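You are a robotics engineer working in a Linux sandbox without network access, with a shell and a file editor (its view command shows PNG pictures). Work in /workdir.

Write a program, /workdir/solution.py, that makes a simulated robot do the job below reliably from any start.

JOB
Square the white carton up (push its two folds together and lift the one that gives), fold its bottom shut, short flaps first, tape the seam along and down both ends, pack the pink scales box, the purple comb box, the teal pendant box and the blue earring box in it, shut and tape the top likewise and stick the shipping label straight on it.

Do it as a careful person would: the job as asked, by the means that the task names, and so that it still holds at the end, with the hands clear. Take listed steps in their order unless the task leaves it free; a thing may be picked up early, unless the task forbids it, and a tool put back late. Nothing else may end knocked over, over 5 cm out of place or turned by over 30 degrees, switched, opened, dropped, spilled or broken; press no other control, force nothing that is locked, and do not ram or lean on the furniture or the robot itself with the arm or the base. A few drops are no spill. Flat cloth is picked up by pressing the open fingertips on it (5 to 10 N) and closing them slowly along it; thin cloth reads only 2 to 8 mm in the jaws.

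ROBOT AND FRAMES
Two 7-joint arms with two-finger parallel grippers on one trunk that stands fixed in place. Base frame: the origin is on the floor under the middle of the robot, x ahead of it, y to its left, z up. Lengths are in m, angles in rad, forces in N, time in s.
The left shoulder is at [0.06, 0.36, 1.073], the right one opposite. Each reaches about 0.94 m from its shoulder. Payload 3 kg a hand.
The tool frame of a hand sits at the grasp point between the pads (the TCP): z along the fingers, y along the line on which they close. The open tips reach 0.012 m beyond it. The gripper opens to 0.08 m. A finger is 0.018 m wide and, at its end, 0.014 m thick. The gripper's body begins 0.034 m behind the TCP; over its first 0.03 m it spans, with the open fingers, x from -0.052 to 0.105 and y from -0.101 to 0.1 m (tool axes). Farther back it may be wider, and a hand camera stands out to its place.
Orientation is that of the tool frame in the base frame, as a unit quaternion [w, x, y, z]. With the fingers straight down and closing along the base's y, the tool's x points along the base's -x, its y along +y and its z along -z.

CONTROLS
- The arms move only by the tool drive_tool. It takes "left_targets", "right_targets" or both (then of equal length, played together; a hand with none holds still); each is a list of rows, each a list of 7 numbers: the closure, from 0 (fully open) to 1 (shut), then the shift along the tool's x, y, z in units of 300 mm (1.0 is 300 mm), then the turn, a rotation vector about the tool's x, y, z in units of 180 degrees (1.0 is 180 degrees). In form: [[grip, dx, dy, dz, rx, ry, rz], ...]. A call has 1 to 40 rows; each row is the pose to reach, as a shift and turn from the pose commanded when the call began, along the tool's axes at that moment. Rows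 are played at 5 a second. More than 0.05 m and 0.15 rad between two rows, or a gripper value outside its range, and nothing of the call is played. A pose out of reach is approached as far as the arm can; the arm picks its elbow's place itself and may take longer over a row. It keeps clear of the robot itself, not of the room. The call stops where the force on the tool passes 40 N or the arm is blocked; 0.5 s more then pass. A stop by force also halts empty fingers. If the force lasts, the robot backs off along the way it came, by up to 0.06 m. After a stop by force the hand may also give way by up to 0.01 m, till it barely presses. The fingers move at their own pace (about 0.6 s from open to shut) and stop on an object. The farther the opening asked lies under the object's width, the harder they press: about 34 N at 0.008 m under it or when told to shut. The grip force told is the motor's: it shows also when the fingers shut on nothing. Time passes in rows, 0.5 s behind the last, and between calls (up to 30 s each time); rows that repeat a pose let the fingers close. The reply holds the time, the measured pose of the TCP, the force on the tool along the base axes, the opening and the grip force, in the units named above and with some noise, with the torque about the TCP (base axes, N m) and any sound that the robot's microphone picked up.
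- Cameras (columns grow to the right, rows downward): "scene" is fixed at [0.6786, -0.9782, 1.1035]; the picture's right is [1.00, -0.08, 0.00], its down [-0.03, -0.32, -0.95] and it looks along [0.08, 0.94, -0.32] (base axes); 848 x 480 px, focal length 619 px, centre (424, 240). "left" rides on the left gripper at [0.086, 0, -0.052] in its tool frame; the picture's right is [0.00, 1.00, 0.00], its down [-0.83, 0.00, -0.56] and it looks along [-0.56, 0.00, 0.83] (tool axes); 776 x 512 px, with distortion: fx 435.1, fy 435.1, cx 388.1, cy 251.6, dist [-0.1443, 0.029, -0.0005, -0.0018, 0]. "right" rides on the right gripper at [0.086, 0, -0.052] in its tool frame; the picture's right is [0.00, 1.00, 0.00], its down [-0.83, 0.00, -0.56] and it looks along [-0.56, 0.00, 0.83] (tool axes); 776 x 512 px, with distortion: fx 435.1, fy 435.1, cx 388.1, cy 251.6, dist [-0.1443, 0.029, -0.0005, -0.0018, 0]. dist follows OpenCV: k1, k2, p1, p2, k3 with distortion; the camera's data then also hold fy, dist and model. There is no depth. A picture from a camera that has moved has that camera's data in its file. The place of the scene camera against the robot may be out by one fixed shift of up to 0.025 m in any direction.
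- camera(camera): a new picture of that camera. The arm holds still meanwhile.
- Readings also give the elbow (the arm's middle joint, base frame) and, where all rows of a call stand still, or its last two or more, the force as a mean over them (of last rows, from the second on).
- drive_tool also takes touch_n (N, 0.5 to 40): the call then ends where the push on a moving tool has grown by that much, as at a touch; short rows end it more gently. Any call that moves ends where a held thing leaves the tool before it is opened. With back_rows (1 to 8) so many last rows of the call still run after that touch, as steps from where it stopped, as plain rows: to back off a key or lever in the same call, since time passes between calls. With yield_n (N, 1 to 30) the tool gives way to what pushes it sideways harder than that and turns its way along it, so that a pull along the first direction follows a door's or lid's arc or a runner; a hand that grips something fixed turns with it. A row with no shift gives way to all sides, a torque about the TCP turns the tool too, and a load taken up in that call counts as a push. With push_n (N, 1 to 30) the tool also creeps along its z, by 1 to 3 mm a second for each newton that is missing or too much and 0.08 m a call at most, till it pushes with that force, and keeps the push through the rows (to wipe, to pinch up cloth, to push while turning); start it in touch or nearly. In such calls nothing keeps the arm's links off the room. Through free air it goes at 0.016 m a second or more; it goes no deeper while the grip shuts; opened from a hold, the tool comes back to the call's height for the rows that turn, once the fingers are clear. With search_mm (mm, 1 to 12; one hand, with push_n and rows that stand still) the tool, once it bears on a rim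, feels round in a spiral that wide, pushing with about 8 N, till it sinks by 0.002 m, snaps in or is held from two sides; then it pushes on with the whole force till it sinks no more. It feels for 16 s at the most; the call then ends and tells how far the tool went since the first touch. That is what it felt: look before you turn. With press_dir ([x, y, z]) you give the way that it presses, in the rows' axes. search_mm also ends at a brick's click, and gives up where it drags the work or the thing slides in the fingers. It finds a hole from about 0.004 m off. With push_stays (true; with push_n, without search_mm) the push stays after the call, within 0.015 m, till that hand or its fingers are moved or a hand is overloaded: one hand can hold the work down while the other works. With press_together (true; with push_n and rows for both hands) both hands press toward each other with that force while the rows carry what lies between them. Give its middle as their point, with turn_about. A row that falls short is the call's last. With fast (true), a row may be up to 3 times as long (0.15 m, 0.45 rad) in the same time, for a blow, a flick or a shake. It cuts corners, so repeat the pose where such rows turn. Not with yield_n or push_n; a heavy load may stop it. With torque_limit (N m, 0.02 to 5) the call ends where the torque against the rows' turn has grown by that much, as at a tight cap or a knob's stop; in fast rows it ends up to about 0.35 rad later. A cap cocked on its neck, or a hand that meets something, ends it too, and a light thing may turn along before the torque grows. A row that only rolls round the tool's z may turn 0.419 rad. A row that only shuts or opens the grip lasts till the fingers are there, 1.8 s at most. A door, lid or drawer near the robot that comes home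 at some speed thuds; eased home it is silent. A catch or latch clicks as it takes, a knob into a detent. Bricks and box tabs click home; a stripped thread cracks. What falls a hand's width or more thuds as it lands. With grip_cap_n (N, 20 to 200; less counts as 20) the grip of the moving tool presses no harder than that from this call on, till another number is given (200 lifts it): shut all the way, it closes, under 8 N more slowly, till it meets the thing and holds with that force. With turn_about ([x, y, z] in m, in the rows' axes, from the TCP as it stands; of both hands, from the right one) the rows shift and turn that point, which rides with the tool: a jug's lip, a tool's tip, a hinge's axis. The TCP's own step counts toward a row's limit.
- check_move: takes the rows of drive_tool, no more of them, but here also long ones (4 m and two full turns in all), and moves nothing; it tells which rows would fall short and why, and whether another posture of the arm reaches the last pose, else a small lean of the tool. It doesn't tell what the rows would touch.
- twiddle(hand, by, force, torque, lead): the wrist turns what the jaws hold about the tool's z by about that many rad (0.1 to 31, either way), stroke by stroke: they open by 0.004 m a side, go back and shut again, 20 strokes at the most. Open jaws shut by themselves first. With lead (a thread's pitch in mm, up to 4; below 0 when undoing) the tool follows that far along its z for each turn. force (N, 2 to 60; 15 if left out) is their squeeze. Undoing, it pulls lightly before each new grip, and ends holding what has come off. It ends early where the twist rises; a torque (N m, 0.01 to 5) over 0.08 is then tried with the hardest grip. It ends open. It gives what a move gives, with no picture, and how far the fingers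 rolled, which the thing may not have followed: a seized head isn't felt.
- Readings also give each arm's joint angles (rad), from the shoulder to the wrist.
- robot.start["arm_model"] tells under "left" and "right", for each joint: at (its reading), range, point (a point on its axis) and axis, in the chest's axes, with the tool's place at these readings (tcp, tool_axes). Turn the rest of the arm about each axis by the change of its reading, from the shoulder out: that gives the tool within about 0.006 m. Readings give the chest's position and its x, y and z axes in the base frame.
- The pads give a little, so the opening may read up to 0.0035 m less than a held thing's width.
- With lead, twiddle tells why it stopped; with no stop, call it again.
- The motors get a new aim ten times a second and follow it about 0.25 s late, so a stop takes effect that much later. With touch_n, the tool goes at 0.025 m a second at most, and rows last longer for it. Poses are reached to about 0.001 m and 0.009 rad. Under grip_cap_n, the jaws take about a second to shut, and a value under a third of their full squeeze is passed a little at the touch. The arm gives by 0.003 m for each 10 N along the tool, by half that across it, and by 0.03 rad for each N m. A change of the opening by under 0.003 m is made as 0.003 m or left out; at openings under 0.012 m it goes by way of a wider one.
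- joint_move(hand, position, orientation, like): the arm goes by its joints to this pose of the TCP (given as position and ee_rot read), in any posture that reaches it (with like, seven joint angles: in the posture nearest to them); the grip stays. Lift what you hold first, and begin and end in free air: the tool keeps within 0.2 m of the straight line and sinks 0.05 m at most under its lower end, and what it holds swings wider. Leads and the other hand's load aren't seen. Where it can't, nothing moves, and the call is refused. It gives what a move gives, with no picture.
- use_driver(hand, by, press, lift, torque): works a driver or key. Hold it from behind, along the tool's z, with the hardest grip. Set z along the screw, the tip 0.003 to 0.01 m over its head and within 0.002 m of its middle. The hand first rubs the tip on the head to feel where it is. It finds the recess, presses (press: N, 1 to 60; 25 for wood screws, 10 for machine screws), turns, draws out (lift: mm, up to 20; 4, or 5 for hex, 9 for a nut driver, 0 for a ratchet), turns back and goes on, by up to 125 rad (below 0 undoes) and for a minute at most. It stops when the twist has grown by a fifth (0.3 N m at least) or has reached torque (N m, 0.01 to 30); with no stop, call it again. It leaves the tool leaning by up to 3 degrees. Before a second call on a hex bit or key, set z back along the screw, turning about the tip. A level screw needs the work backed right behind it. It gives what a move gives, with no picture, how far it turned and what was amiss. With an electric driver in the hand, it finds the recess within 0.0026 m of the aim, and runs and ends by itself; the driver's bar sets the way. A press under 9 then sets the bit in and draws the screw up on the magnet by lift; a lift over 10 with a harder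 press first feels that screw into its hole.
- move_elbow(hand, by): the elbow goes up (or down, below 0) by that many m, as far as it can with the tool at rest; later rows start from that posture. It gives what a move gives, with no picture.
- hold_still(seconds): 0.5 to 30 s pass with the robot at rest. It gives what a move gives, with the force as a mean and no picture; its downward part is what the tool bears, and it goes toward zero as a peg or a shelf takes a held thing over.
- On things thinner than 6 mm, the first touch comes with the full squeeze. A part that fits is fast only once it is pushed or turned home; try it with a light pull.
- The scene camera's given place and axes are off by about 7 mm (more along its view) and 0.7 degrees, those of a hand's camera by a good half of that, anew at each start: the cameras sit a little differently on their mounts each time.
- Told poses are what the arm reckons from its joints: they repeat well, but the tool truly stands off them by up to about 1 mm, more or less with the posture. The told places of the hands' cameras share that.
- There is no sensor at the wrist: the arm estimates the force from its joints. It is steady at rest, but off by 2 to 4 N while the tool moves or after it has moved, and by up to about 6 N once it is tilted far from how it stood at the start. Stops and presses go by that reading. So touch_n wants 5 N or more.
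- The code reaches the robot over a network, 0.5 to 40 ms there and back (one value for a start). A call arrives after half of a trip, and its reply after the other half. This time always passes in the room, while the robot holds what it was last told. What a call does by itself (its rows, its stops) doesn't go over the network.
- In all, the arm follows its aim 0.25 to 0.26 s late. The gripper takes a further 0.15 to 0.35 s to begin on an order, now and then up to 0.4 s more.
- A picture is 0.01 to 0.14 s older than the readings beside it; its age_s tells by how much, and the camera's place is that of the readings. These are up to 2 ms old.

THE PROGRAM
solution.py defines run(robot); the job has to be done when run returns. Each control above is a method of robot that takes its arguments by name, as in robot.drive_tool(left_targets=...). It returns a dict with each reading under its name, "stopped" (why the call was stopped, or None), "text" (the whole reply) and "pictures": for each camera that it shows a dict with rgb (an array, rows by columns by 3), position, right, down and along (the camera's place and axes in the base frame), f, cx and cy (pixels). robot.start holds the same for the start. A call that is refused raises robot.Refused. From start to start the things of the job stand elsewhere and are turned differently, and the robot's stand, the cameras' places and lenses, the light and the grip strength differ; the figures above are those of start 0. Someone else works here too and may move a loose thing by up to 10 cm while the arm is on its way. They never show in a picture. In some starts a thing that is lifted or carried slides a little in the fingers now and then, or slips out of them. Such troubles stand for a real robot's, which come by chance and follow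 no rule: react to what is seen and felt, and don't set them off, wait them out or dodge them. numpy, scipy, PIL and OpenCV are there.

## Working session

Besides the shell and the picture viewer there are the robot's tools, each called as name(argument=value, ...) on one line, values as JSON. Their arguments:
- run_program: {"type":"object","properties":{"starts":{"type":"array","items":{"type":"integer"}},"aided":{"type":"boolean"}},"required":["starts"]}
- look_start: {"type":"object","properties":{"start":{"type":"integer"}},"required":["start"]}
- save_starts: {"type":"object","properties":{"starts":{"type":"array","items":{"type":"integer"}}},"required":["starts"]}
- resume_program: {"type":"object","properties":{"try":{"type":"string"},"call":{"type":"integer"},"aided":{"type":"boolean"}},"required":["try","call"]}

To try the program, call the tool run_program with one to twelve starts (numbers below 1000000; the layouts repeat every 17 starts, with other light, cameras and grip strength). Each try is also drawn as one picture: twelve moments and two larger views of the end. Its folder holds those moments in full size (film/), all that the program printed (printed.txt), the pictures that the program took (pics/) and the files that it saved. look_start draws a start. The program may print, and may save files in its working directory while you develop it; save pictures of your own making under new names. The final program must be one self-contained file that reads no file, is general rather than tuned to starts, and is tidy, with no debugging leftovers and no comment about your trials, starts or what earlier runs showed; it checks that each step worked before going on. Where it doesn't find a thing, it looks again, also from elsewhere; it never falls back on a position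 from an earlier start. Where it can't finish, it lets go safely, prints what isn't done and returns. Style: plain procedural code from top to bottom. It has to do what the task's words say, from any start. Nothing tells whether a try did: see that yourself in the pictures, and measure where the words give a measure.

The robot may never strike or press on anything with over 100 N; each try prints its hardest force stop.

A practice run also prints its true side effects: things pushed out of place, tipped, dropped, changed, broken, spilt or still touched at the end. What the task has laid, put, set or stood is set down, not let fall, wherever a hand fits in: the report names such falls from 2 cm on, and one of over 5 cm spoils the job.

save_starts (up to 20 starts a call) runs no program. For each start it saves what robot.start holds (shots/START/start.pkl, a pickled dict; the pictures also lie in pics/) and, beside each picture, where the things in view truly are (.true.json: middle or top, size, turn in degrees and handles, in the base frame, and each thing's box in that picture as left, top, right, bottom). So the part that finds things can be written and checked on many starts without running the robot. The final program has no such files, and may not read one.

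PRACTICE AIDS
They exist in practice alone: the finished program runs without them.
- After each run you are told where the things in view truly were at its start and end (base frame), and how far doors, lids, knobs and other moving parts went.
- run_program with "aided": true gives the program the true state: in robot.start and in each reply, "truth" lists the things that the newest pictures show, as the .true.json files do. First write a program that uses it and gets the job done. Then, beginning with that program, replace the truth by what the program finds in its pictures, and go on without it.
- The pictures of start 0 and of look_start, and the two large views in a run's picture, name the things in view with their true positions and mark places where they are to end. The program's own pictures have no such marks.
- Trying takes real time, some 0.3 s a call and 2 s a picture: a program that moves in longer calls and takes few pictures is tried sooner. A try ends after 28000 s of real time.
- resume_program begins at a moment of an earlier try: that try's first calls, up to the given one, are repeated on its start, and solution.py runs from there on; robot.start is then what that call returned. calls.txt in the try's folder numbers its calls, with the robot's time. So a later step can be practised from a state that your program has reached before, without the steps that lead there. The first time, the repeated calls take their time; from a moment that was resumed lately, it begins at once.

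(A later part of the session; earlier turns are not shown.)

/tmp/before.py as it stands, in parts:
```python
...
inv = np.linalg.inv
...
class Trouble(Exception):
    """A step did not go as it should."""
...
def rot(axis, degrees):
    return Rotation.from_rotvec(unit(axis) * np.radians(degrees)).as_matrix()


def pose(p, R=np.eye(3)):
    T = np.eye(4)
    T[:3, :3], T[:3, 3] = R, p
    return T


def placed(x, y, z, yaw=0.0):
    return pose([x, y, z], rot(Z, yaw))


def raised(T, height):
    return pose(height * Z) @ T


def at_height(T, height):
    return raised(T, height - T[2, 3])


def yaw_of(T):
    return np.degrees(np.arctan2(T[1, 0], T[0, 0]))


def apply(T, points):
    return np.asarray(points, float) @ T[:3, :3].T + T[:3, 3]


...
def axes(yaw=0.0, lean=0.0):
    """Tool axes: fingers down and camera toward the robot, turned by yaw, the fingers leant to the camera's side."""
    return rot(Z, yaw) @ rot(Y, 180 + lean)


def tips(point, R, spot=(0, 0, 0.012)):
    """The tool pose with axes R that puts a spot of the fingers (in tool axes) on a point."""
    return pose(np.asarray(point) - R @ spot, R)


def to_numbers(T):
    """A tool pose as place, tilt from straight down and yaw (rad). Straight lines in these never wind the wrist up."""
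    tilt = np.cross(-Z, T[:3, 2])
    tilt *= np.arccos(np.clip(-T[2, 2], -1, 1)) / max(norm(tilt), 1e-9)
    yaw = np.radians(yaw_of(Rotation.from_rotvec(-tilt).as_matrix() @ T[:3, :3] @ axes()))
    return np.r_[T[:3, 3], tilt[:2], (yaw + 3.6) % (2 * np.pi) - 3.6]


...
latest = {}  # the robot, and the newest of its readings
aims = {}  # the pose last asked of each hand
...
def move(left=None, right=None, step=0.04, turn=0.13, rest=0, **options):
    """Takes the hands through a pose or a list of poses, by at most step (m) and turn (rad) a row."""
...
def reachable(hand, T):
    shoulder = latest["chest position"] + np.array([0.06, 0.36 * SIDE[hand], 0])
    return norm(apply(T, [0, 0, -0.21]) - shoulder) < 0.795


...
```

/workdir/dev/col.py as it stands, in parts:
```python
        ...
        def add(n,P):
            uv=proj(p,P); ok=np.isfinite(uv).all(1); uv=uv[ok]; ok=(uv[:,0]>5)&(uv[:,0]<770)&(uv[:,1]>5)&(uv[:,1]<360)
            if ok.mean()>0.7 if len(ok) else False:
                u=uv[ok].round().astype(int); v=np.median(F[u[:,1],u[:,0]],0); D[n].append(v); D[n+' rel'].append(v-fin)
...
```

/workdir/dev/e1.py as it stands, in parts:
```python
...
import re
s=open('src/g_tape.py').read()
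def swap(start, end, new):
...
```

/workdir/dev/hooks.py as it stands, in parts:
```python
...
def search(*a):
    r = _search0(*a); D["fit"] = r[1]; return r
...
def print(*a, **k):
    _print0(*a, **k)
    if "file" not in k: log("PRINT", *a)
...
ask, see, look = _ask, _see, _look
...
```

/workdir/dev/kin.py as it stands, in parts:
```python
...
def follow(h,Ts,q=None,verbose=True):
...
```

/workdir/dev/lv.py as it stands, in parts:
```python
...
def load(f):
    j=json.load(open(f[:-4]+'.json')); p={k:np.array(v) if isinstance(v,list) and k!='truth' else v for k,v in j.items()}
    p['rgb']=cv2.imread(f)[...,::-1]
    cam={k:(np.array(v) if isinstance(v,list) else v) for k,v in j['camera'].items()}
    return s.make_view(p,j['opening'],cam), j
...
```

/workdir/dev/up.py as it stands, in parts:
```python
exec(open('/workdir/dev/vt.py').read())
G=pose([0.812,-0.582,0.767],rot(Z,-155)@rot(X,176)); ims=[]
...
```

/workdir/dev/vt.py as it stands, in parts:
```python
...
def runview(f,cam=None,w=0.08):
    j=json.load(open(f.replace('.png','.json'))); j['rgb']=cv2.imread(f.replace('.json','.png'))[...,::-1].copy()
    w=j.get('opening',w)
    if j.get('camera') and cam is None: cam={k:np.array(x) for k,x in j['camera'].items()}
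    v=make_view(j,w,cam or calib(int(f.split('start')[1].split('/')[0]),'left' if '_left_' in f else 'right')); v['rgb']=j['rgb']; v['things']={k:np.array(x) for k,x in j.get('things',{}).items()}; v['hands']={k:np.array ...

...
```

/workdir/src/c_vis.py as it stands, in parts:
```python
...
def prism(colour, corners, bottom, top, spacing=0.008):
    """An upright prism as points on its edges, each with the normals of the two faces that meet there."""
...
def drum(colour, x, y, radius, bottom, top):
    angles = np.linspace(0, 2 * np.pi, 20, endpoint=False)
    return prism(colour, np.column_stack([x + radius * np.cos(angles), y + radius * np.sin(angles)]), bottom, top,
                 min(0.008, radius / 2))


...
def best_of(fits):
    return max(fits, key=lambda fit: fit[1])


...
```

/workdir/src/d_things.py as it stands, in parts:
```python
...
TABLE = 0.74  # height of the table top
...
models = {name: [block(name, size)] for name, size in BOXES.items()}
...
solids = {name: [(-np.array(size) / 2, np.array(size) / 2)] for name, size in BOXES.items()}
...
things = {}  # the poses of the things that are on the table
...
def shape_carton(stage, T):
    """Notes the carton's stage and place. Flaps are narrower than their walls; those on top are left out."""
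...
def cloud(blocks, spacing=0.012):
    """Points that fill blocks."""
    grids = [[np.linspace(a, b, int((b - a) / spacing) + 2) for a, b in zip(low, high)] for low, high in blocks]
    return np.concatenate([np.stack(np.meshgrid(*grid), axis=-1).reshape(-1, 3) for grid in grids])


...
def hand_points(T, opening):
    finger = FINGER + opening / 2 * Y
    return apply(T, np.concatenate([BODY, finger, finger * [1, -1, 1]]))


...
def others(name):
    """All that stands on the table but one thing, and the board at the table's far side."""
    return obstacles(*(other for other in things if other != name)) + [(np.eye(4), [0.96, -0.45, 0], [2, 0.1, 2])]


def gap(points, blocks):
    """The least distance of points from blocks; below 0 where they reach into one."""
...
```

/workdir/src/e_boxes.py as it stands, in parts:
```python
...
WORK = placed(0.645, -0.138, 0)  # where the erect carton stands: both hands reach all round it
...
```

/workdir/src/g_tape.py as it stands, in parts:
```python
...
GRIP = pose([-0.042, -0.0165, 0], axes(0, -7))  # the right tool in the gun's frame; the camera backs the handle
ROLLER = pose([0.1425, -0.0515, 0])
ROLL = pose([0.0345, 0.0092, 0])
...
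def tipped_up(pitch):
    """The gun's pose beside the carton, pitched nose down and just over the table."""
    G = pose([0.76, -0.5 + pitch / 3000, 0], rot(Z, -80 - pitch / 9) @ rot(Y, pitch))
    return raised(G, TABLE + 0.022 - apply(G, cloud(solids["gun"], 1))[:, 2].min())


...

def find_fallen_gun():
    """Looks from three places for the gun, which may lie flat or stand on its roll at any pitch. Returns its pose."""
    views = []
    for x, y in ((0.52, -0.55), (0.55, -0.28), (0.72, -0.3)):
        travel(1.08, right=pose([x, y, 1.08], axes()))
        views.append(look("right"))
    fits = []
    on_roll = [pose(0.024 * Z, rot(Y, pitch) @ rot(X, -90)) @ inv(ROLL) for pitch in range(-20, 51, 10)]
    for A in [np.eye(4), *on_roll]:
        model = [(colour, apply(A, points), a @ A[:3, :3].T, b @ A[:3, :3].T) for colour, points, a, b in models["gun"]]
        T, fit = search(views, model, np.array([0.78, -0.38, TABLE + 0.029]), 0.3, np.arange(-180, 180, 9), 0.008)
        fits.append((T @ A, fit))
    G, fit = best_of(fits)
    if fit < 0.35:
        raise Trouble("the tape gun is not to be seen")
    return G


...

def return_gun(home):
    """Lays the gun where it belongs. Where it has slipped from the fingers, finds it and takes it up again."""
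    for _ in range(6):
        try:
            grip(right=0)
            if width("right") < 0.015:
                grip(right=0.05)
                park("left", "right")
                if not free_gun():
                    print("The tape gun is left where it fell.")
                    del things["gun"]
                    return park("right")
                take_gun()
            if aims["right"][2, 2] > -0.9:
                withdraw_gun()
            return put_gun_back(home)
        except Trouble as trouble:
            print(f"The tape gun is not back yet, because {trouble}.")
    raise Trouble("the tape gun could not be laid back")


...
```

View /workdir/dev/m.jpg

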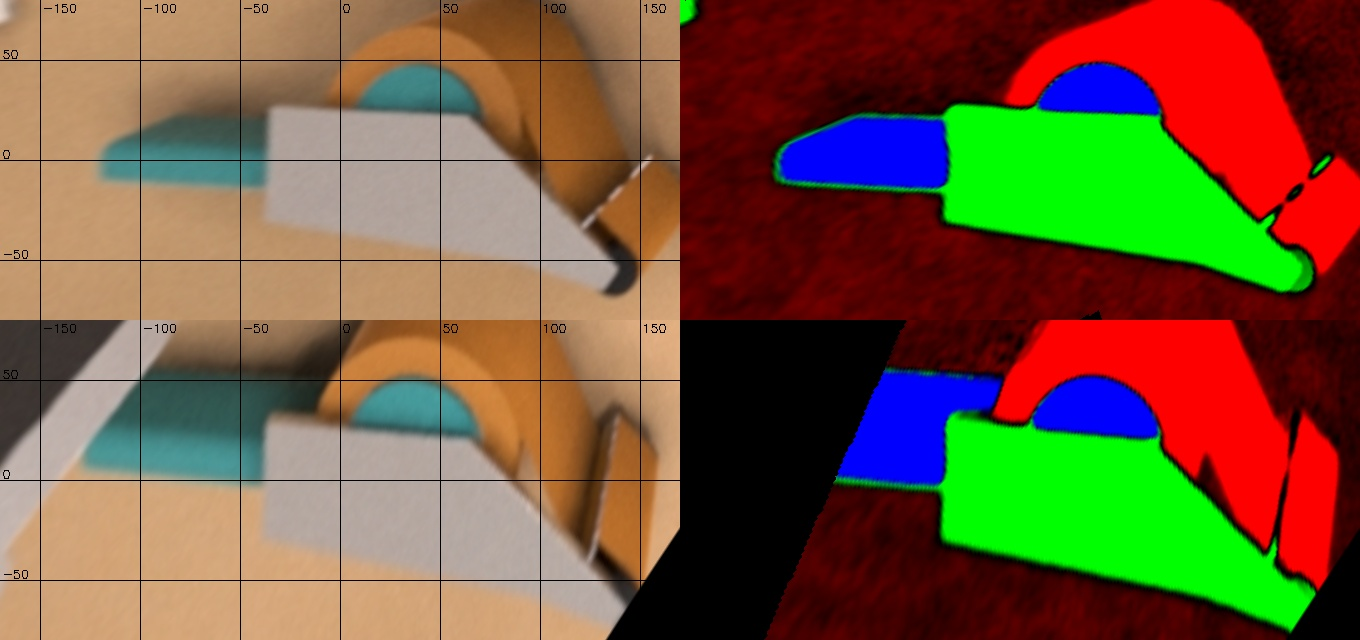

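```bash
cd /workdir && cat > dev/fg.py <<'E'
exec(open('/workdir/dev/vt.py').read())
sets=[];seen=set()
for d in sorted(glob.glob('runs/09[6-9]_*')+glob.glob('runs/10[0-9]_*')):
    fs=sorted(glob.glob(d+'/v*find_fallen_gun.png'))
    for i in range(0,len(fs)-2,3):
        t=None
        for f in fs[i:i+3]:
            for x in json.load(open(f.replace('.png','.json'))).get('truth') or []:
                if 'gun' in x['name']: t=x
        if t and tuple(t['centre']) not in seen: seen.add(tuple(t['centre'])); sets.append((fs[i:i+3],t))
hub,handle=models['gun']; roll=drum("brown",0.0345,0.0092,0.053,-0.025,0.025)
PLATE=prism("white",[(-0.036,-0.03),(0.144,-0.062),(0.066,0.026),(-0.036,0.026)],-0.029,-0.028)
def fit(views,lays):
    fits=[]
    for A,m in lays:
        model=[(c,apply(A,p),a@A[:3,:3].T,b@A[:3,:3].T) for c,p,a,b in m]
        T,f=search(views,model,np.array([0.78,-0.38,TABLE+0.029]),0.3,np.arange(-180,180,9),0.008); fits.append((T@A,f))
    return best_of(fits)
on=[pose(0.024*Z,rot(Y,p)@rot(X,-90))@inv(ROLL) for p in (-20,10,30,50)]
UP=pose(-0.002*Z,rot(Y,-4)@rot(X,180))
for fs,t in sets[int(sys.argv[1])::2]:
    views=[runview(f) for f in fs]; out=[]
    for name,lays in (('flat',[(np.eye(4),[hub,handle,roll])]),('up',[(UP,[handle,roll,PLATE])]),('up2',[(UP,[handle,PLATE])]),('on',[(A,[handle,roll]) for A in on]),('flat0',[(np.eye(4),[hub,handle])]),('on0',[(A,[hub,handle]) for A in on])):
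        t0=time.time(); G,f=fit(views,lays); e=(G[:3,3]-t['centre'])*1000
        out.append('%s %.2f %s'%(name,f,'(%.0f %.0f y%.0f)'%(e[0],e[1],(yaw_of(G)-t['yaw']+180)%360-180) if f>.4 else ''))
    print(fs[0][5:21],t['centre'],t['yaw'],t['tilt'],'|',' '.join(out),flush=True)
E
(python3 dev/fg.py 0 > dev/fg0.txt 2>&1 & python3 dev/fg.py 1 > dev/fg1.txt 2>&1; wait); cat dev/fg0.txt dev/fg1.txt | sort -k7 -n
```

```text
096_start45/v010 [0.61, -0.441, 0.827] 170.0 90 | flat 0.12  up 0.17  up2 0.20  on 0.66 (2 -1 y0) flat0 0.15  on0 0.76 (3 0 y-1)
096_start45/v013 [0.61, -0.44, 0.827] 170.0 90 | flat 0.11  up 0.17  up2 0.19  on 0.66 (2 -1 y-0) flat0 0.14  on0 0.76 (2 -0 y-1)
096_start45/v016 [0.609, -0.44, 0.827] 170.0 90 | flat 0.12  up 0.17  up2 0.19  on 0.65 (3 -1 y-0) flat0 0.15  on0 0.75 (3 -0 y-1)
096_start45/v022 [0.608, -0.44, 0.827] 170.0 90 | flat 0.12  up 0.17  up2 0.20  on 0.64 (2 -2 y0) flat0 0.15  on0 0.75 (3 -1 y-1)
096_start45/v025 [0.607, -0.44, 0.827] 170.0 90 | flat 0.12  up 0.17  up2 0.20  on 0.65 (3 -1 y-0) flat0 0.15  on0 0.75 (3 0 y-1)
097_start45/v010 [0.654, -0.428, 0.789] 179.0 90 | flat 0.19  up 0.21  up2 0.25  on 0.71 (-2 -2 y1) flat0 0.31  on0 0.76 (-2 0 y0)
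097_start45/v013 [0.655, -0.355, 0.789] 180.0 90 | flat 0.19  up 0.21  up2 0.21  on 0.69 (-2 -1 y0) flat0 0.27  on0 0.78 (-2 0 y-0)
099_start45/v010 [0.669, -0.46, 0.789] -169.0 90 | flat 0.14  up 0.22  up2 0.27  on 0.70 (-1 -2 y1) flat0 0.35  on0 0.69 (-2 -1 y0)
099_start45/v013 [0.656, -0.336, 0.769] 174.0 0 | flat 0.78 (-1 -1 y0) up 0.25  up2 0.35  on 0.27  flat0 0.86 (-2 -1 y0) on0 0.34 
099_start45/v016 [0.778, -0.535, 0.769] 98.0 0 | flat 0.80 (1 2 y1) up 0.33  up2 0.43 (33 -198 y177) on 0.41 (14 -196 y162) flat0 0.86 (1 2 y1) on0 0.47 (-14 3 y18)
099_start45/v027 [0.708, -0.479, 0.789] -170.0 90 | flat 0.14  up 0.24  up2 0.28  on 0.71 (-1 -1 y1) flat0 0.14  on0 0.60 (-4 -3 y1)
099_start45/v030 [0.691, -0.355, 0.769] 172.0 0 | flat 0.79 (-0 -1 y0) up 0.29  up2 0.41 (187 -26 y-179) on 0.29  flat0 0.89 (-1 -1 y0) on0 0.33 
099_start45/v033 [0.768, -0.536, 0.769] 88.0 0 | flat 0.80 (2 1 y0) up 0.42 (-1 -187 y179) up2 0.52 (-4 -185 y175) on 0.44 (-19 -5 y21) flat0 0.86 (2 1 y0) on0 0.49 (-15 5 y19)
099_start45/v044 [0.76, -0.473, 0.789] -164.0 90 | flat 0.13  up 0.19  up2 0.27  on 0.68 (-2 -1 y0) flat0 0.21  on0 0.52 (-4 -1 y0)
099_start45/v047 [0.72, -0.34, 0.769] -176.0 0 | flat 0.81 (-2 -2 y-0) up 0.29  up2 0.39  on 0.26  flat0 0.90 (-2 -1 y-0) on0 0.32 
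099_start45/v050 [0.752, -0.465, 0.769] -96.0 0 | flat 0.77 (0 -3 y0) up 0.25  up2 0.37  on 0.32  flat0 0.89 (-0 -3 y0) on0 0.37 
103_start47/v099 [0.806, -0.356, 0.789] -106.0 90 | flat 0.17  up 0.33  up2 0.39  on 0.67 (-6 -4 y1) flat0 0.40 (-0 170 y-160) on0 0.64 (-6 -6 y1)
103_start73/v061 [0.704, -0.467, 0.769] -78.0 0 | flat 0.77 (0 1 y1) up 0.25  up2 0.36  on 0.28  flat0 0.90 (-0 1 y1) on0 0.36 
103_start8/v021_ [0.812, -0.582, 0.767] -155.0 176 | flat 0.30  up 0.57 (-1 2 y-1) up2 0.70 (0 3 y-2) on 0.38  flat0 0.27  on0 0.48 (-5 34 y-22)
```

```bash
cd /workdir && cp src/g_tape.py dev/g_tape_103.py && python3 - <<'E'
p='src/g_tape.py'; s=open(p).read()
a=s.index('def find_fallen_gun():'); b=s.index('def return_gun(home):')
s=s[:a]+'''def on_roll(pitch):
    """The pose of the gun that stands on its roll, pitched nose down, from the middle of the roll."""
    return pose([0, 0, 0], rot(Y, pitch) @ rot(X, -90)) @ inv(ROLL)


def find_fallen_gun():
    """Looks from three places for the gun, which may lie on either side or stand on its roll. Returns its pose."""
    views = []
    for x, y in ((0.52, -0.55), (0.55, -0.28), (0.72, -0.3)):
        travel(1.08, right=pose([x, y, 1.08], axes()))
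        views.append(look("right"))
    hub, handle = models["gun"]
    roll = drum("brown", *ROLL[:2, 3], 0.053, -0.025, 0.025)
    plate = prism("white", [(-0.036, -0.03), (0.144, -0.062), (0.066, 0.026), (-0.036, 0.026)], -0.029, -0.028)
    ways = [(np.eye(4), [hub, handle]), (pose(-0.002 * Z, rot(Y, -4) @ rot(X, 180)), [handle, plate]),
            *((raised(on_roll(pitch), 0.024), [handle, roll]) for pitch in (-20, 10, 30, 50))]
    fits = []
    for A, parts in ways:
        model = [(colour, apply(A, points), a @ A[:3, :3].T, b @ A[:3, :3].T) for colour, points, a, b in parts]
        T, fit = search(views, model, np.array([0.78, -0.38, TABLE + 0.029]), 0.3, np.arange(-180, 180, 9), 0.008)
        fits.append((T @ A, fit))
    G, fit = best_of(fits)
    if fit < 0.4:
        raise Trouble("the tape gun is not to be seen")
    return G


def room_for(poses, opening):
    """How much room the right hand has at these poses by the gun. The carton's flaps may stand up."""
    if not all(reachable("right", T) and -100 < np.degrees(to_numbers(T)[5]) < 150 for T in poses):
        return -1
    blocks = [*others("gun"), (raised(things["carton"], 0.06), *solids["carton"][0])]
    return min(gap(hand_points(T, opening), blocks) for T in poses)


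def roomiest(paths, opening):
    """The first of the right hand's paths with ample room, else the one with the most. Goes to above its start."""
    path, room = best_of((path, min(room_for(path, opening), 0.025)) for path in paths)
    if room < 0.004:
        raise Trouble("the hand cannot get at the tape gun")
    grip(right=opening)
    travel(1.04, right=raised(path[0], 0.06))
    return path


def ways_out(G):
    """Ways for the roll of the gun at G into the open, where the nose is turned ahead as far as may be."""
    (x, y, z), yaw = (G @ ROLL)[:3, 3], yaw_of(G)
    for turn in (90, 45, 0):
        yield [placed(x, y, z, yaw), placed(x, -0.5, z, yaw),
               *(placed(0.74, -0.5, z, yaw - share * np.clip(yaw, -turn, turn)) for share in (0, 0.5, 1))]


def slide_gun_out(G):
    """Slides the gun, which lies at G, into the open with two fingertips on its roll."""
    spots = [tips(0.026 * Z, axes(turn, lean), (-0.009 * np.sign(lean), 0, 0.012))
             for lean in (0, -20, 20) for turn in range(0, 360, 15)]
    path = roomiest([[T @ spot for T in way] for way in ways_out(G) for spot in spots], 0.05)
    if move(right=raised(path[0], -0.012), step=0.003, touch_n=5):
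        height = aims["right"][2, 3] - 0.005
        move(right=[at_height(T, height) for T in path], step=0.008, turn=0.06, rest=1)


def lay_gun_flat(G):
    """Takes the gun, which stands at G, by the faces of its roll, slides it into the open and tips it on its plate."""
    middle, edge = placed(*(G @ ROLL)[:3, 3], yaw_of(G)), pose([0, -0.027, -0.053])
    ends = [(G, *solids["gun"][part]) for part in (0, 3)]
    grasps = [tips([0, 0, 0], axes(turn, lean), 0.028 * Z) for lean in (0, -20, 20, -40, 40) for turn in (0, 180)]
    grasps = [grasp for grasp in grasps if gap(hand_points(middle @ grasp, 0.06), ends) > 0.008]
    tipping = [edge @ pose(0.003 * Z, rot(X, angle)) @ inv(edge) for angle in (15, 30, 45)]
    path = roomiest([[T @ grasp for T in [*way, *(way[-1] @ tipping)]] for way in ways_out(G) for grasp in grasps], 0.08)
    if not move(right=path[0], step=0.005, touch_n=8):
        grip(right=0)
        move(right=path, step=0.008, turn=0.06, touch_n=20)
        grip(right=0.08)
        move(right=aims["right"] @ pose(-0.07 * Z), step=0.005)


def stand_gun_up(G):
    """Takes the gun, which lies at G with its plate up, by the handle and stands it on its roll."""
    if not move(right=roomiest([[G @ OVER @ FAR_GRIP]], 0.05), step=0.005, touch_n=8):
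        grip(right=0)
        standing = placed(0.74, -0.5, TABLE + 0.053) @ on_roll(45) @ OVER @ FAR_GRIP
        way = [tipped_up(pitch) @ FAR_GRIP for pitch in range(0, 91, 10)]
        move(right=[raised(aims["right"], 0.025), *way, raised(standing, 0.03)], step=0.02, turn=0.09, rest=2)
        move(right=raised(standing, -0.01), step=0.003, touch_n=6)
        grip(right=0.05)
        move(right=aims["right"] @ pose(-0.07 * Z), step=0.01)


def free_gun():
    """Gets the fallen gun to lie so that the hand can take it. False if it cannot."""
    for _ in range(8):
        try:
            grip(right=0.08)
            G = find_fallen_gun()
            if abs(G[2, 2]) < 0.5:
                lay_gun_flat(G)
            elif room_for([G @ GRIP if G[2, 2] > 0 else G @ OVER @ FAR_GRIP], 0.05) < 0.015:
                slide_gun_out(G)
            elif G[2, 2] < 0:
                stand_gun_up(G)
            else:
                things["gun"] = G
                return True
        except Trouble as trouble:
            print(f"The tape gun is not free yet, because {trouble}.")
    return False


'''+s[b:]
s=s.replace('''ROLLER = pose([0.1425''','''OVER = pose([0, -0.033, 0], rot(X, 180))  # turns the gun over about its handle
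FAR_GRIP = pose([-0.016, 0, 0.005]) @ GRIP  # clear of the plate when that is on top
ROLLER = pose([0.1425''')
open(p,'w').write(s)
E
cat > dev/cover.py <<'E'
exec(open('/workdir/dev/vt.py').read())
import kin
latest["chest position"]=np.array([0,0,1.073]); shape_carton(sys.argv[1],WORK); things['label']=placed(.83,.07,.815)
class Got(Exception): pass
def grip(**k): pass
def travel(h,right): pass
_r=roomiest
def roomiest(p,o):
    raise Got(_r(p,o))
def q_at(T):
    return kin.follow('right',[pose([.58,-.48,1.08],axes()),at_height(T,1.04)],verbose=False)[-1][0]
for kind in sys.argv[2:]:
  print(kind,'heading',*['%4d'%h for h in range(-180,180,30)])
  for x,y in ((.62,-.45),(.72,-.36),(.72,-.5),(.8,-.36),(.8,-.55),(.86,-.36),(.86,-.55),(.86,-.2)):
    row=[]
    for h in range(-180,180,30):
        G={'tail':placed(x,y,.793,h)@on_roll(-20),'nose':placed(x,y,.793,h)@on_roll(50),'flat':placed(x,y,.769,h)@inv(ROLL),'up':placed(x,y,.769,h)@pose([0,0,0],rot(X,180))@inv(ROLL)}[kind]
        if gap(apply(G,cloud(solids['gun'])),others('gun'))<-0.005: row.append('   x'); continue
        try:
            if abs(G[2,2])<.5: lay_gun_flat(G)
            elif room_for([G@GRIP if G[2,2]>0 else G@OVER@FAR_GRIP],.05)<.015: slide_gun_out(G)
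            else: row.append('   .'); continue
        except Got as g:
            P=g.args[0]; e=max(e for _,e in kin.follow('right',P,q_at(P[0]),False)); row.append('  ok' if e<.003 else '%4d'%(e*1000))
        except Trouble: row.append('  --')
    print('%.2f %.2f  '%(x,y),*row,flush=True)
E
(python3 dev/cover.py "bottom up" tail flat > dev/c0.txt 2>&1 & python3 dev/cover.py "bottom up" nose up > dev/c1.txt 2>&1; wait); cat dev/c0.txt dev/c1.txt
```

```text
tail heading -180 -150 -120  -90  -60  -30    0   30   60   90  120  150
0.62 -0.45     --   --   ok   ok   ok   ok   ok   ok   ok   ok   --   --
0.72 -0.36     --   --   --    x    x   ok   ok   ok   ok   ok   --   --
0.72 -0.50     --   --   ok   ok   ok   ok   ok   ok   ok   ok   --   --
0.80 -0.36      x    x   --   ok    x   ok   ok   ok   ok   ok   --    x
0.80 -0.55     --   --   --   ok   ok   ok   ok   ok   ok   ok   --   --
0.86 -0.36      x    x    x   --    x    x    x    x   ok   --   --    x
0.86 -0.55     --    x    x   --   ok   ok   ok   ok   --   --   --   --
0.86 -0.20      x    x    x   --    x    x    x    x   --   --    x    x
flat heading -180 -150 -120  -90  -60  -30    0   30   60   90  120  150
0.62 -0.45     ok   ok   ok    .    .    .    .    .    .    .    .   ok
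0.72 -0.36     ok   ok    x    x    x   ok    .    .    .    .    x   ok
0.72 -0.50     ok   ok   ok    .    .    .    .    .    .    .    .   ok
0.80 -0.36      x   ok   ok    x    x   ok    .    .    .    .   ok    x
0.80 -0.55     ok   ok   ok    .    .    .    .    .    .   ok   ok   ok
0.86 -0.36      x    x   ok    .    x    x    x    x    x   ok   ok    x
0.86 -0.55     ok    x   ok    .    .    .    .    .   ok   ok   ok   ok
0.86 -0.20      x    x   --   --    x    x    x    x    x   --    x    x
nose heading -180 -150 -120  -90  -60  -30    0   30   60   90  120  150
0.62 -0.45     ok   ok   ok   ok   ok   --   --   --   --   --   --   ok
0.72 -0.36     ok   ok   ok   ok   ok   --   --   --   --   --   --   ok
0.72 -0.50     ok   ok   ok   ok   ok   --   --   --   --   --   --   ok
0.80 -0.36     ok   ok   ok   ok   --   --   --   --   --   --   --   ok
0.80 -0.55     ok   ok   ok   ok   --   --   --   --   --   --   --   ok
0.86 -0.36      x   ok   ok   --   --    x    x    x   --   --   --    x
0.86 -0.55     ok   ok   --   --   --   --   --   --   --   --   --   ok
0.86 -0.20      x   --   --   --   --    x    x    x   --   --   --    x
up heading -180 -150 -120  -90  -60  -30    0   30   60   90  120  150
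0.62 -0.45     ok   ok   ok   ok    .    .    .    .    .    .    .   ok
0.72 -0.36     ok   ok   ok    x    x   ok   ok    .    x    .    .   ok
0.72 -0.50     ok   ok   ok    .    .    .    .    .    .    .    .   ok
0.80 -0.36      x    x   ok   ok    x   ok   ok    .    .    .    .   ok
0.80 -0.55     ok   ok   ok    .    .    .    .    .    .    .   ok   ok
0.86 -0.36      x    x    x   ok    x    x    x    x    .    .   ok    x
0.86 -0.55     ok   ok    x   ok    .    .    .    .    .   ok   ok   ok
0.86 -0.20      x    x    x   --    x    x    x    x   --    .    x    x
```

```bash
cd /workdir && ls && wc -l src/*.py && cat src/g_tape.py
```

```text
__pycache__
ck.pkl
dev
log.txt
pics
runs
shots
solution.py
src
start0
   89 src/a_geo.py
  123 src/b_move.py
  162 src/c_vis.py
  156 src/d_things.py
  194 src/e_boxes.py
  247 src/f_carton.py
  425 src/g_tape.py
   40 src/h_run.py
 1436 total


# ---------------------------------------------------------------- taping

GRIP = pose([-0.042, -0.0165, 0], axes(0, -7))  # the right tool in the gun's frame; the camera backs the handle
OVER = pose([0, -0.033, 0], rot(X, 180))  # turns the gun over about its handle
FAR_GRIP = pose([-0.016, 0, 0.005]) @ GRIP  # clear of the plate when that is on top
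ROLLER = pose([0.1425, -0.0515, 0])
ROLL = pose([0.0345, 0.0092, 0])
END = 0.1235  # from the carton's middle to an end wall


def ray(view, v):
    """The line of sight through the middle of a picture's row, in the tool's axes."""
    return CAMERA[:3, :3] @ [0, (v - view["cy"]) / view["fy"], 1]


def see_handle():
    """The gripped handle's line as a frame in the tool's, judged by how wide it looks, and where the plate ends."""
    view = look("right")
    patches = cv2.connectedComponents(np.uint8(view["teal"] > 0.5))[1]
    widths = (patches == patches[250, 388]).sum(1)
    if not widths[0] or not patches[250, 388]:
        raise Trouble("the gun has slid in the fingers")
    plate = (view["yellow"][315:, 430:560] < cameras["right"]["yellow"] - 0.7).sum(1) > 5
    tail, front = (ray(view, v) * view["f"] * 0.02 / np.median(widths[v - 10:v + 10]) for v in (160, 330))
    edge = ray(view, 315 + np.argmax([*plate, True]))
    along = unit(front - tail)
    up = np.cross(along, Y)
    line = pose(CAMERA[:3, 3] + front - (CAMERA[:3, 3] + front) @ along * along, np.column_stack([along, Y, up]))
    return line, (CAMERA[:3, 3] + edge * (front @ up - 0.04) / (edge @ up)) @ along


def see_grasp():
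    """The right tool's pose in the held gun's frame. The handle's tail shows once the gun has slid far forward."""
    view = look("right")
    patches = cv2.connectedComponents(np.uint8(view["teal"] > 0.5))[1]
    tail = np.argmax((patches == patches[380, 388]).any(1))
    x, _, z = ray(view, tail)
    return pose((0.064 * x / z - 0.027) * X) @ GRIP if tail else GRIP


def take_gun():
    """Grasps the tape gun by its handle."""
    if "gun" not in things:
        raise Trouble("the tape gun has fallen where the hand cannot take it")
    grip(right=0.05, grip_cap_n=200)
    locate("gun", "right")
    for _ in range(5):
        ahead = min(0.035, 0.88 - things["gun"][0, 3])
        if hover("gun", "right", raised(things["gun"] @ pose(ahead * X) @ GRIP, 0.12), 0.9):
            before = things["gun"]
            if not hover("gun", "right", raised(before @ GRIP, 0.055), 0.82):
                continue
            things["gun"] = before
            if not move(right=before @ GRIP, step=0.005, rest=2, touch_n=8):
                grip(right=0)
                if abs(width("right") - 0.022) < 0.004:
                    return
                grip(right=0.05)
            locate("gun", "right")
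    raise Trouble("the tape gun could not be grasped")


def put_gun_back(home):
    G = home @ see_grasp()
    move(right=[at_height(aims["right"], TABLE + 0.055), raised(G, 0.026)], step=0.02, turn=0.08, rest=2)
    move(right=raised(G, -0.004), step=0.002, touch_n=5)
    grip(right=0.05)
    things["gun"] = home
    move(right=raised(G, 0.2))


def tipped_up(pitch):
    """The gun's pose beside the carton, pitched nose down and just over the table."""
    G = pose([0.76, -0.5 + pitch / 3000, 0], rot(Z, -80 - pitch / 9) @ rot(Y, pitch))
    return raised(G, TABLE + 0.022 - apply(G, cloud(solids["gun"], 1))[:, 2].min())


def rolling(S, x, z, slant, y=0.0, yaw=0.0):
    """The gun's pose with its roller at a point of S, slanting back from upright."""
    return S @ pose([x, y, z], rot(Z, yaw) @ np.column_stack([-Z, X, -Y]) @ rot(Z, slant)) @ inv(ROLLER)


def on_both_flaps(S, z):
    return S @ tips([-0.07, 0, z], axes(0, -25), (0.009, 0, 0.012))


def hold_flaps(S):
    grip(left=0.064)
    travel(S[2, 3] + 0.13, left=on_both_flaps(S, 0.09))
    move(left=on_both_flaps(S, 0.004), step=0.006)
    move(left=on_both_flaps(S, -0.003), step=0.002, rest=2)


def bring_gun(S):
    """Tips the grasped gun up and takes it behind the carton. Returns the tool's pose in the gun's frame."""
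    grasped, plate_before = see_handle()
    move(right=raised(aims["right"], 0.025), step=0.01)
    for way in ([tipped_up(pitch) for pitch in range(0, 91, 10)],
                [rolling(S, END + 0.022, TABLE + 0.05 - S[2, 3], 4, y) for y in (-0.16, 0)]):
        move(right=way @ GRIP, step=0.02, turn=0.09, rest=2)
        line, plate = see_handle()
        if min(plate_before, 0.013) + 0.014 < plate < 0.06 or norm((line - grasped)[:3, 3]) > 0.014:
            raise Trouble("the gun has slid in the fingers")
    return GRIP @ grasped @ inv(line)


def withdraw_gun():
    """Takes the gun off the carton, out to its side and down flat."""
    if aims["right"][1, 3] > -0.35:
        T, roller = aims["right"] @ pose(0.025 * X), inv(GRIP) @ ROLLER
        if T[0, 3] < 0.368:  # the arm cannot fold up any further, so the gun comes upright about its roller
            T = T @ roller @ placed(0, 0, 0, -15) @ inv(roller)
        move(right=T, step=0.01, turn=0.06)
        move(right=[pose(-0.145 * Y) @ T, tipped_up(90) @ see_grasp()], step=0.03, turn=0.1)
    move(right=[tipped_up(pitch) for pitch in range(80, -1, -10)] @ see_grasp(), step=0.02, turn=0.09)


def lay_tape(S, hold):
    """Rolls tape up the far end, along the seam and down the near end, and cuts it. S: the middle of the shut flaps."""
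    def on_left_flap(y, z):
        return S @ tips([0, y, z], axes(-90, -35), (0.009, 0, 0.012))

    def roll(*points, twist=0, step=0.004):
        """Takes the roller through points (x, z, slant), with the hand twisted against the handle."""
        twisted = pose(hold[:3, 3], rot(Z, twist) @ hold[:3, :3])
        yaw = 0.2 * max(twist, 0)  # twisted forward, the jaws turn the roller askew
        move(right=[rolling(S, *point, yaw=yaw) @ twisted for point in points], step=step, turn=0.06, rest=2)
        if abs(force("right")[0] - idle) > 14:
            raise Trouble("the gun catches on the carton")

    def press_top(x, z, slant, free):
        """Lowers the roller till it presses. free is the upward force in free air. Returns its height then."""
        for z in np.arange(z, -0.004, -0.002):
            roll((x, z, slant))
            if force("right")[2] - free > 4.5:
                return z
        raise Trouble("the gun's roller does not meet the flaps")

    def roll_on_end(end, slant, heights):
        """Rolls along the far (1) or near (-1) end. The handle gives in the jaws, less so the more it is twisted."""
        def push():
            return end * (free - latest["right_wrist_torque"][1]) / (heading(slant) @ [0.19, 0.035])

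        free, twist = latest["right_wrist_torque"][1], 0
        for x in end * (END + np.arange(0.016, 0.001, -0.002)):
            roll((x, heights[0], slant))
            if push() > 1.5 or width("right") > held + 0.0004:
                break
        sounds.clear()
        for z in heights:
            for twist in np.arange(twist + 1, max(14, twist + 3), 1.5):
                roll((x, z, slant), twist=-end * twist)
                if push() > 4.5:
                    break
        return x, -end * twist

    idle = force("right")[0]
    roll((END + 0.022, -0.05, -6), step=0.02)
    settle("right")
    held = width("right")
    x, _ = roll_on_end(1, -6, np.linspace(-0.05, -0.002, 5))
    if "rip" not in sounds:
        raise Trouble("the tape does not take on the carton's end")
    roll((x + 0.004, 0, -6), (x + 0.004, 0.032, 4), (x - 0.026, 0.032, 15))
    free, z = force("right")[2], 0.008
    crept = press_top(x - 0.026, 0.028, 15, free) - z  # how far the gun has crept out of the jaws
    hold = pose(-crept * X) @ hold
    roll((0.07, z, 20))
    if width("right") > held + 0.001:
        raise Trouble("the gun's roller hangs on the carton's edge")
    if crept > 0.009:  # the gun stands balanced on its roller, and is taken closer again
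        grip(right=0.028)
        hold = pose(crept * X) @ hold
        roll((0.07, z + 0.002, 20))
        grip(right=0)

    move(left=[on_both_flaps(S, 0.02), pose([0, 0.16, 0.03]) @ on_both_flaps(S, 0.02)], step=0.02)
    grip(left=0.08)
    move(left=[on_left_flap(0.12, 0.06), on_left_flap(0.062, 0.01)])
    move(left=on_left_flap(0.062, -0.008), step=0.002, rest=2)
    for x, slant in ((0, 35), (-0.06, 42)):
        z = press_top(x, z, slant, free)
    roll((0.003 - END, z, 48))

    roll((-0.003 - END, 0.008, 52), (-0.012 - END, 0.006, 52), (-0.02 - END, 0, 52), (-0.021 - END, -0.016, 57))
    x, twist = roll_on_end(-1, 58, np.linspace(-0.016, -0.06, 5))
    sounds.clear()
    for slant in (45, 40, 36, 32, 28):
        roll((x, -0.06, slant), twist=twist, step=0.008)
        if "snap" in sounds:
            break


def seam_taped(S):
    """Looks from both ends whether tape runs all along the seam and down the ends."""
    views = []
    for hand, end, yaw in (("left", -1, 0), ("right", 1, 150)):
        travel(S[2, 3] + 0.15, **{hand: S @ pose([0.12 * end, 0, 0.11], axes(yaw))})
        views.append(look(hand))
        park(hand)
    seam = apply(S, cloud([([-0.11, -0.006, 0], [0.11, 0.006, 0])]))
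    laps = [apply(S, cloud([([end * END, -0.006, -0.04], [end * END, 0.006, -0.01])])) for end in (-1, 1)]
    tape = [np.fmax(*(sample(view, "brown", seam) for view in views)), *map(sample, views, ["brown"] * 2, laps)]
    return all(np.mean(part > 0.3) > 0.7 for part in tape)


def on_roll(pitch):
    """The pose of the gun that stands on its roll, pitched nose down, from the middle of the roll."""
    return pose([0, 0, 0], rot(Y, pitch) @ rot(X, -90)) @ inv(ROLL)


def find_fallen_gun():
    """Looks from three places for the gun, which may lie on either side or stand on its roll. Returns its pose."""
    views = []
    for x, y in ((0.52, -0.55), (0.55, -0.28), (0.72, -0.3)):
        travel(1.08, right=pose([x, y, 1.08], axes()))
        views.append(look("right"))
    hub, handle = models["gun"]
    roll = drum("brown", *ROLL[:2, 3], 0.053, -0.025, 0.025)
    plate = prism("white", [(-0.036, -0.03), (0.144, -0.062), (0.066, 0.026), (-0.036, 0.026)], -0.029, -0.028)
    ways = [(np.eye(4), [hub, handle]), (pose(-0.002 * Z, rot(Y, -4) @ rot(X, 180)), [handle, plate]),
            *((raised(on_roll(pitch), 0.024), [handle, roll]) for pitch in (-20, 10, 30, 50))]
    fits = []
    for A, parts in ways:
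        model = [(colour, apply(A, points), a @ A[:3, :3].T, b @ A[:3, :3].T) for colour, points, a, b in parts]
        T, fit = search(views, model, np.array([0.78, -0.38, TABLE + 0.029]), 0.3, np.arange(-180, 180, 9), 0.008)
        fits.append((T @ A, fit))
    G, fit = best_of(fits)
    if fit < 0.4:
        raise Trouble("the tape gun is not to be seen")
    return G


def room_for(poses, opening):
    """How much room the right hand has at these poses by the gun. The carton's flaps may stand up."""
    if not all(reachable("right", T) and -100 < np.degrees(to_numbers(T)[5]) < 150 for T in poses):
        return -1
    blocks = [*others("gun"), (raised(things["carton"], 0.06), *solids["carton"][0])]
    return min(gap(hand_points(T, opening), blocks) for T in poses)


def roomiest(paths, opening):
    """The first of the right hand's paths with ample room, else the one with the most. Goes to above its start."""
    path, room = best_of((path, min(room_for(path, opening), 0.025)) for path in paths)
    if room < 0.004:
        raise Trouble("the hand cannot get at the tape gun")
    grip(right=opening)
    travel(1.04, right=raised(path[0], 0.06))
    return path


def ways_out(G):
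    """Ways for the roll of the gun at G into the open, where the nose is turned ahead as far as may be."""
    (x, y, z), yaw = (G @ ROLL)[:3, 3], yaw_of(G)
    for turn in (90, 45, 0):
        yield [placed(x, y, z, yaw), placed(x, -0.5, z, yaw),
               *(placed(0.74, -0.5, z, yaw - share * np.clip(yaw, -turn, turn)) for share in (0, 0.5, 1))]


def slide_gun_out(G):
    """Slides the gun, which lies at G, into the open with two fingertips on its roll."""
    spots = [tips(0.026 * Z, axes(turn, lean), (-0.009 * np.sign(lean), 0, 0.012))
             for lean in (0, -20, 20) for turn in range(0, 360, 15)]
    path = roomiest([[T @ spot for T in way] for way in ways_out(G) for spot in spots], 0.05)
    if move(right=raised(path[0], -0.012), step=0.003, touch_n=5):
        height = aims["right"][2, 3] - 0.005
        move(right=[at_height(T, height) for T in path], step=0.008, turn=0.06, rest=1)


def lay_gun_flat(G):
    """Takes the gun, which stands at G, by the faces of its roll, slides it into the open and tips it on its plate."""
    middle, edge = placed(*(G @ ROLL)[:3, 3], yaw_of(G)), pose([0, -0.027, -0.053])
    ends = [(G, *solids["gun"][part]) for part in (0, 3)]
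    grasps = [tips([0, 0, 0], axes(turn, lean), 0.028 * Z) for lean in (0, -20, 20, -40, 40) for turn in (0, 180)]
    grasps = [grasp for grasp in grasps if gap(hand_points(middle @ grasp, 0.06), ends) > 0.008]
    tipping = [edge @ pose(0.003 * Z, rot(X, angle)) @ inv(edge) for angle in (15, 30, 45)]
    path = roomiest([[T @ grasp for T in [*way, *(way[-1] @ tipping)]] for way in ways_out(G) for grasp in grasps], 0.08)
    if not move(right=path[0], step=0.005, touch_n=8):
        grip(right=0)
        move(right=path, step=0.008, turn=0.06, touch_n=20)
        grip(right=0.08)
        move(right=aims["right"] @ pose(-0.07 * Z), step=0.005)


def stand_gun_up(G):
    """Takes the gun, which lies at G with its plate up, by the handle and stands it on its roll."""
    if not move(right=roomiest([[G @ OVER @ FAR_GRIP]], 0.05), step=0.005, touch_n=8):
        grip(right=0)
        standing = placed(0.74, -0.5, TABLE + 0.053) @ on_roll(45) @ OVER @ FAR_GRIP
        way = [tipped_up(pitch) @ FAR_GRIP for pitch in range(0, 91, 10)]
        move(right=[raised(aims["right"], 0.025), *way, raised(standing, 0.03)], step=0.02, turn=0.09, rest=2)
        move(right=raised(standing, -0.01), step=0.003, touch_n=6)
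        grip(right=0.05)
        move(right=aims["right"] @ pose(-0.07 * Z), step=0.01)


def free_gun():
    """Gets the fallen gun to lie so that the hand can take it. False if it cannot."""
    for _ in range(8):
        try:
            grip(right=0.08)
            G = find_fallen_gun()
            if abs(G[2, 2]) < 0.5:
                lay_gun_flat(G)
            elif room_for([G @ GRIP if G[2, 2] > 0 else G @ OVER @ FAR_GRIP], 0.05) < 0.015:
                slide_gun_out(G)
            elif G[2, 2] < 0:
                stand_gun_up(G)
            else:
                things["gun"] = G
                return True
        except Trouble as trouble:
            print(f"The tape gun is not free yet, because {trouble}.")
    return False


def return_gun(home):
    """Lays the gun where it belongs. Where it has slipped from the fingers, finds it and takes it up again."""
    for _ in range(6):
        try:
            grip(right=0)
            if width("right") < 0.015:
                grip(right=0.05)
                park("left", "right")
                if not free_gun():
                    print("The tape gun is left where it fell.")
                    del things["gun"]
                    return park("right")
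                take_gun()
            if aims["right"][2, 2] > -0.9:
                withdraw_gun()
            return put_gun_back(home)
        except Trouble as trouble:
            print(f"The tape gun is not back yet, because {trouble}.")
    raise Trouble("the tape gun could not be laid back")


def tape_seam(stage):
    shape_carton(stage, things["carton"])
    S, home = raised(true_up(stage), 0.0535), None
    for _ in range(8):
        hold_flaps(S)
        take_gun()
        home = things["gun"] if home is None else home
        try:
            lay_tape(S, bring_gun(S))
        except Trouble as trouble:
            print(f"Laying the gun down, because {trouble}.")
        return_gun(home)
        park("left")
        S = raised(true_up(stage), 0.0535)
        if seam_taped(S):
            return
    raise Trouble("the seam could not be taped")


# ---------------------------------------------------------------- the label

def pinching(L, ahead, z, pitch):
    """The left tool's pose with the jaws one above the other, pointing along L's x and pitch degrees down."""
    return L @ tips([ahead, 0, z], rot(Y, pitch - 90) @ axes(-90))


def peel_label():
    """Pinches the end of the label that overhangs the feeder and lifts the label off."""
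    for _ in range(5):
        grip(left=0.04, grip_cap_n=200)
        locate("label", "left")
        if not hover("label", "left", things["label"] @ pose([-0.05, 0, 0.09], axes(0, -25)), 0.93):
            continue
        E = things["label"] @ pose(-0.057 * X)
        travel(0.93, left=pinching(E, -0.04, 0.12, 45))
        move(left=pinching(E, -0.015, 0.03, 45), rest=1)
        move(left=pinching(E, 0.016, 0, 45), step=0.004, rest=2, touch_n=8)
        grip(left=0.02)
        move(left=pinching(E, 0.021, 0.017, 45), step=0.004, rest=2)
        grip(left=0)
        peeling = ((0.025, 0.035), (0.033, 0.06), (0.033, 0.14))
        move(left=[pinching(E, *point, 45) for point in peeling], step=0.008, rest=2)
        if np.nanmean(sample(look("left"), "paper", apply(E, cloud([([0.04, -0.03, 0], [0.07, 0.03, 0])])))) < 0.4:
            return
    raise Trouble("the label does not come off the feeder")


def label_stuck(L):
    """Looks from above for the label's print at L."""
    travel(1.0, left=L @ pose([-0.03, 0, 0.12], axes()))
    light = sample(look("left"), "light", apply(L, cloud([([-0.055, -0.03, 0], [0.055, 0.03, 0])], 0.001)))
    return np.mean(light < np.nanmedian(light) - 0.3) > 0.03


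def stick_label():
    shape_carton("shut", things["carton"])
    L = locate_carton() @ pose([0, 0.0435, 0.0535])

    def thumb(x, y, z):
        return L @ tips([x, y, z], axes(-90, 55), (-0.009, 0, 0.012))

    peel_label()
    move(left=pinching(L, 0.012, 0.11, 55), step=0.02, rest=3)
    settle("left")
    laying = ((0.012, 0.087), (0.005, 0.075), (-0.006, 0.06), (-0.018, 0.045), (-0.027, 0.03), (-0.031, 0.02))
    move(left=[pinching(L, *point, 55) for point in laying], step=0.005, rest=2)
    grip(right=0.05)
    move(right=thumb(0.07, -0.15, 0.1))
    move(right=thumb(0.07, -0.005, 0.02), step=0.02, rest=2)
    move(right=thumb(0.07, -0.005, -0.005), step=0.003, rest=2)
    grip(left=0.012)
    leaving = ((-0.04, 0.018), (-0.06, 0.018), (-0.07, 0.02), (-0.09, 0.06))
    move(left=[pinching(L, *point, 55) for point in leaving], step=0.003)
    move(left=pose([0, 0.25, 0.08]) @ aims["left"])
    move(right=thumb(0.07, -0.005, 0.02), step=0.01)
    grip(right=0.024)
    for x in (0.019, -0.019):
        move(right=thumb(x, -0.005, 0.02), step=0.01)
        move(right=thumb(x, -0.005, -0.005), step=0.003, rest=3)
        move(right=thumb(x, -0.005, 0.02), step=0.01)
    move(right=thumb(0, -0.25, 0.12))
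    park("right")
    stuck = label_stuck(L)
    park("left")
    if not stuck:
        raise Trouble("the label is not on the carton")
```

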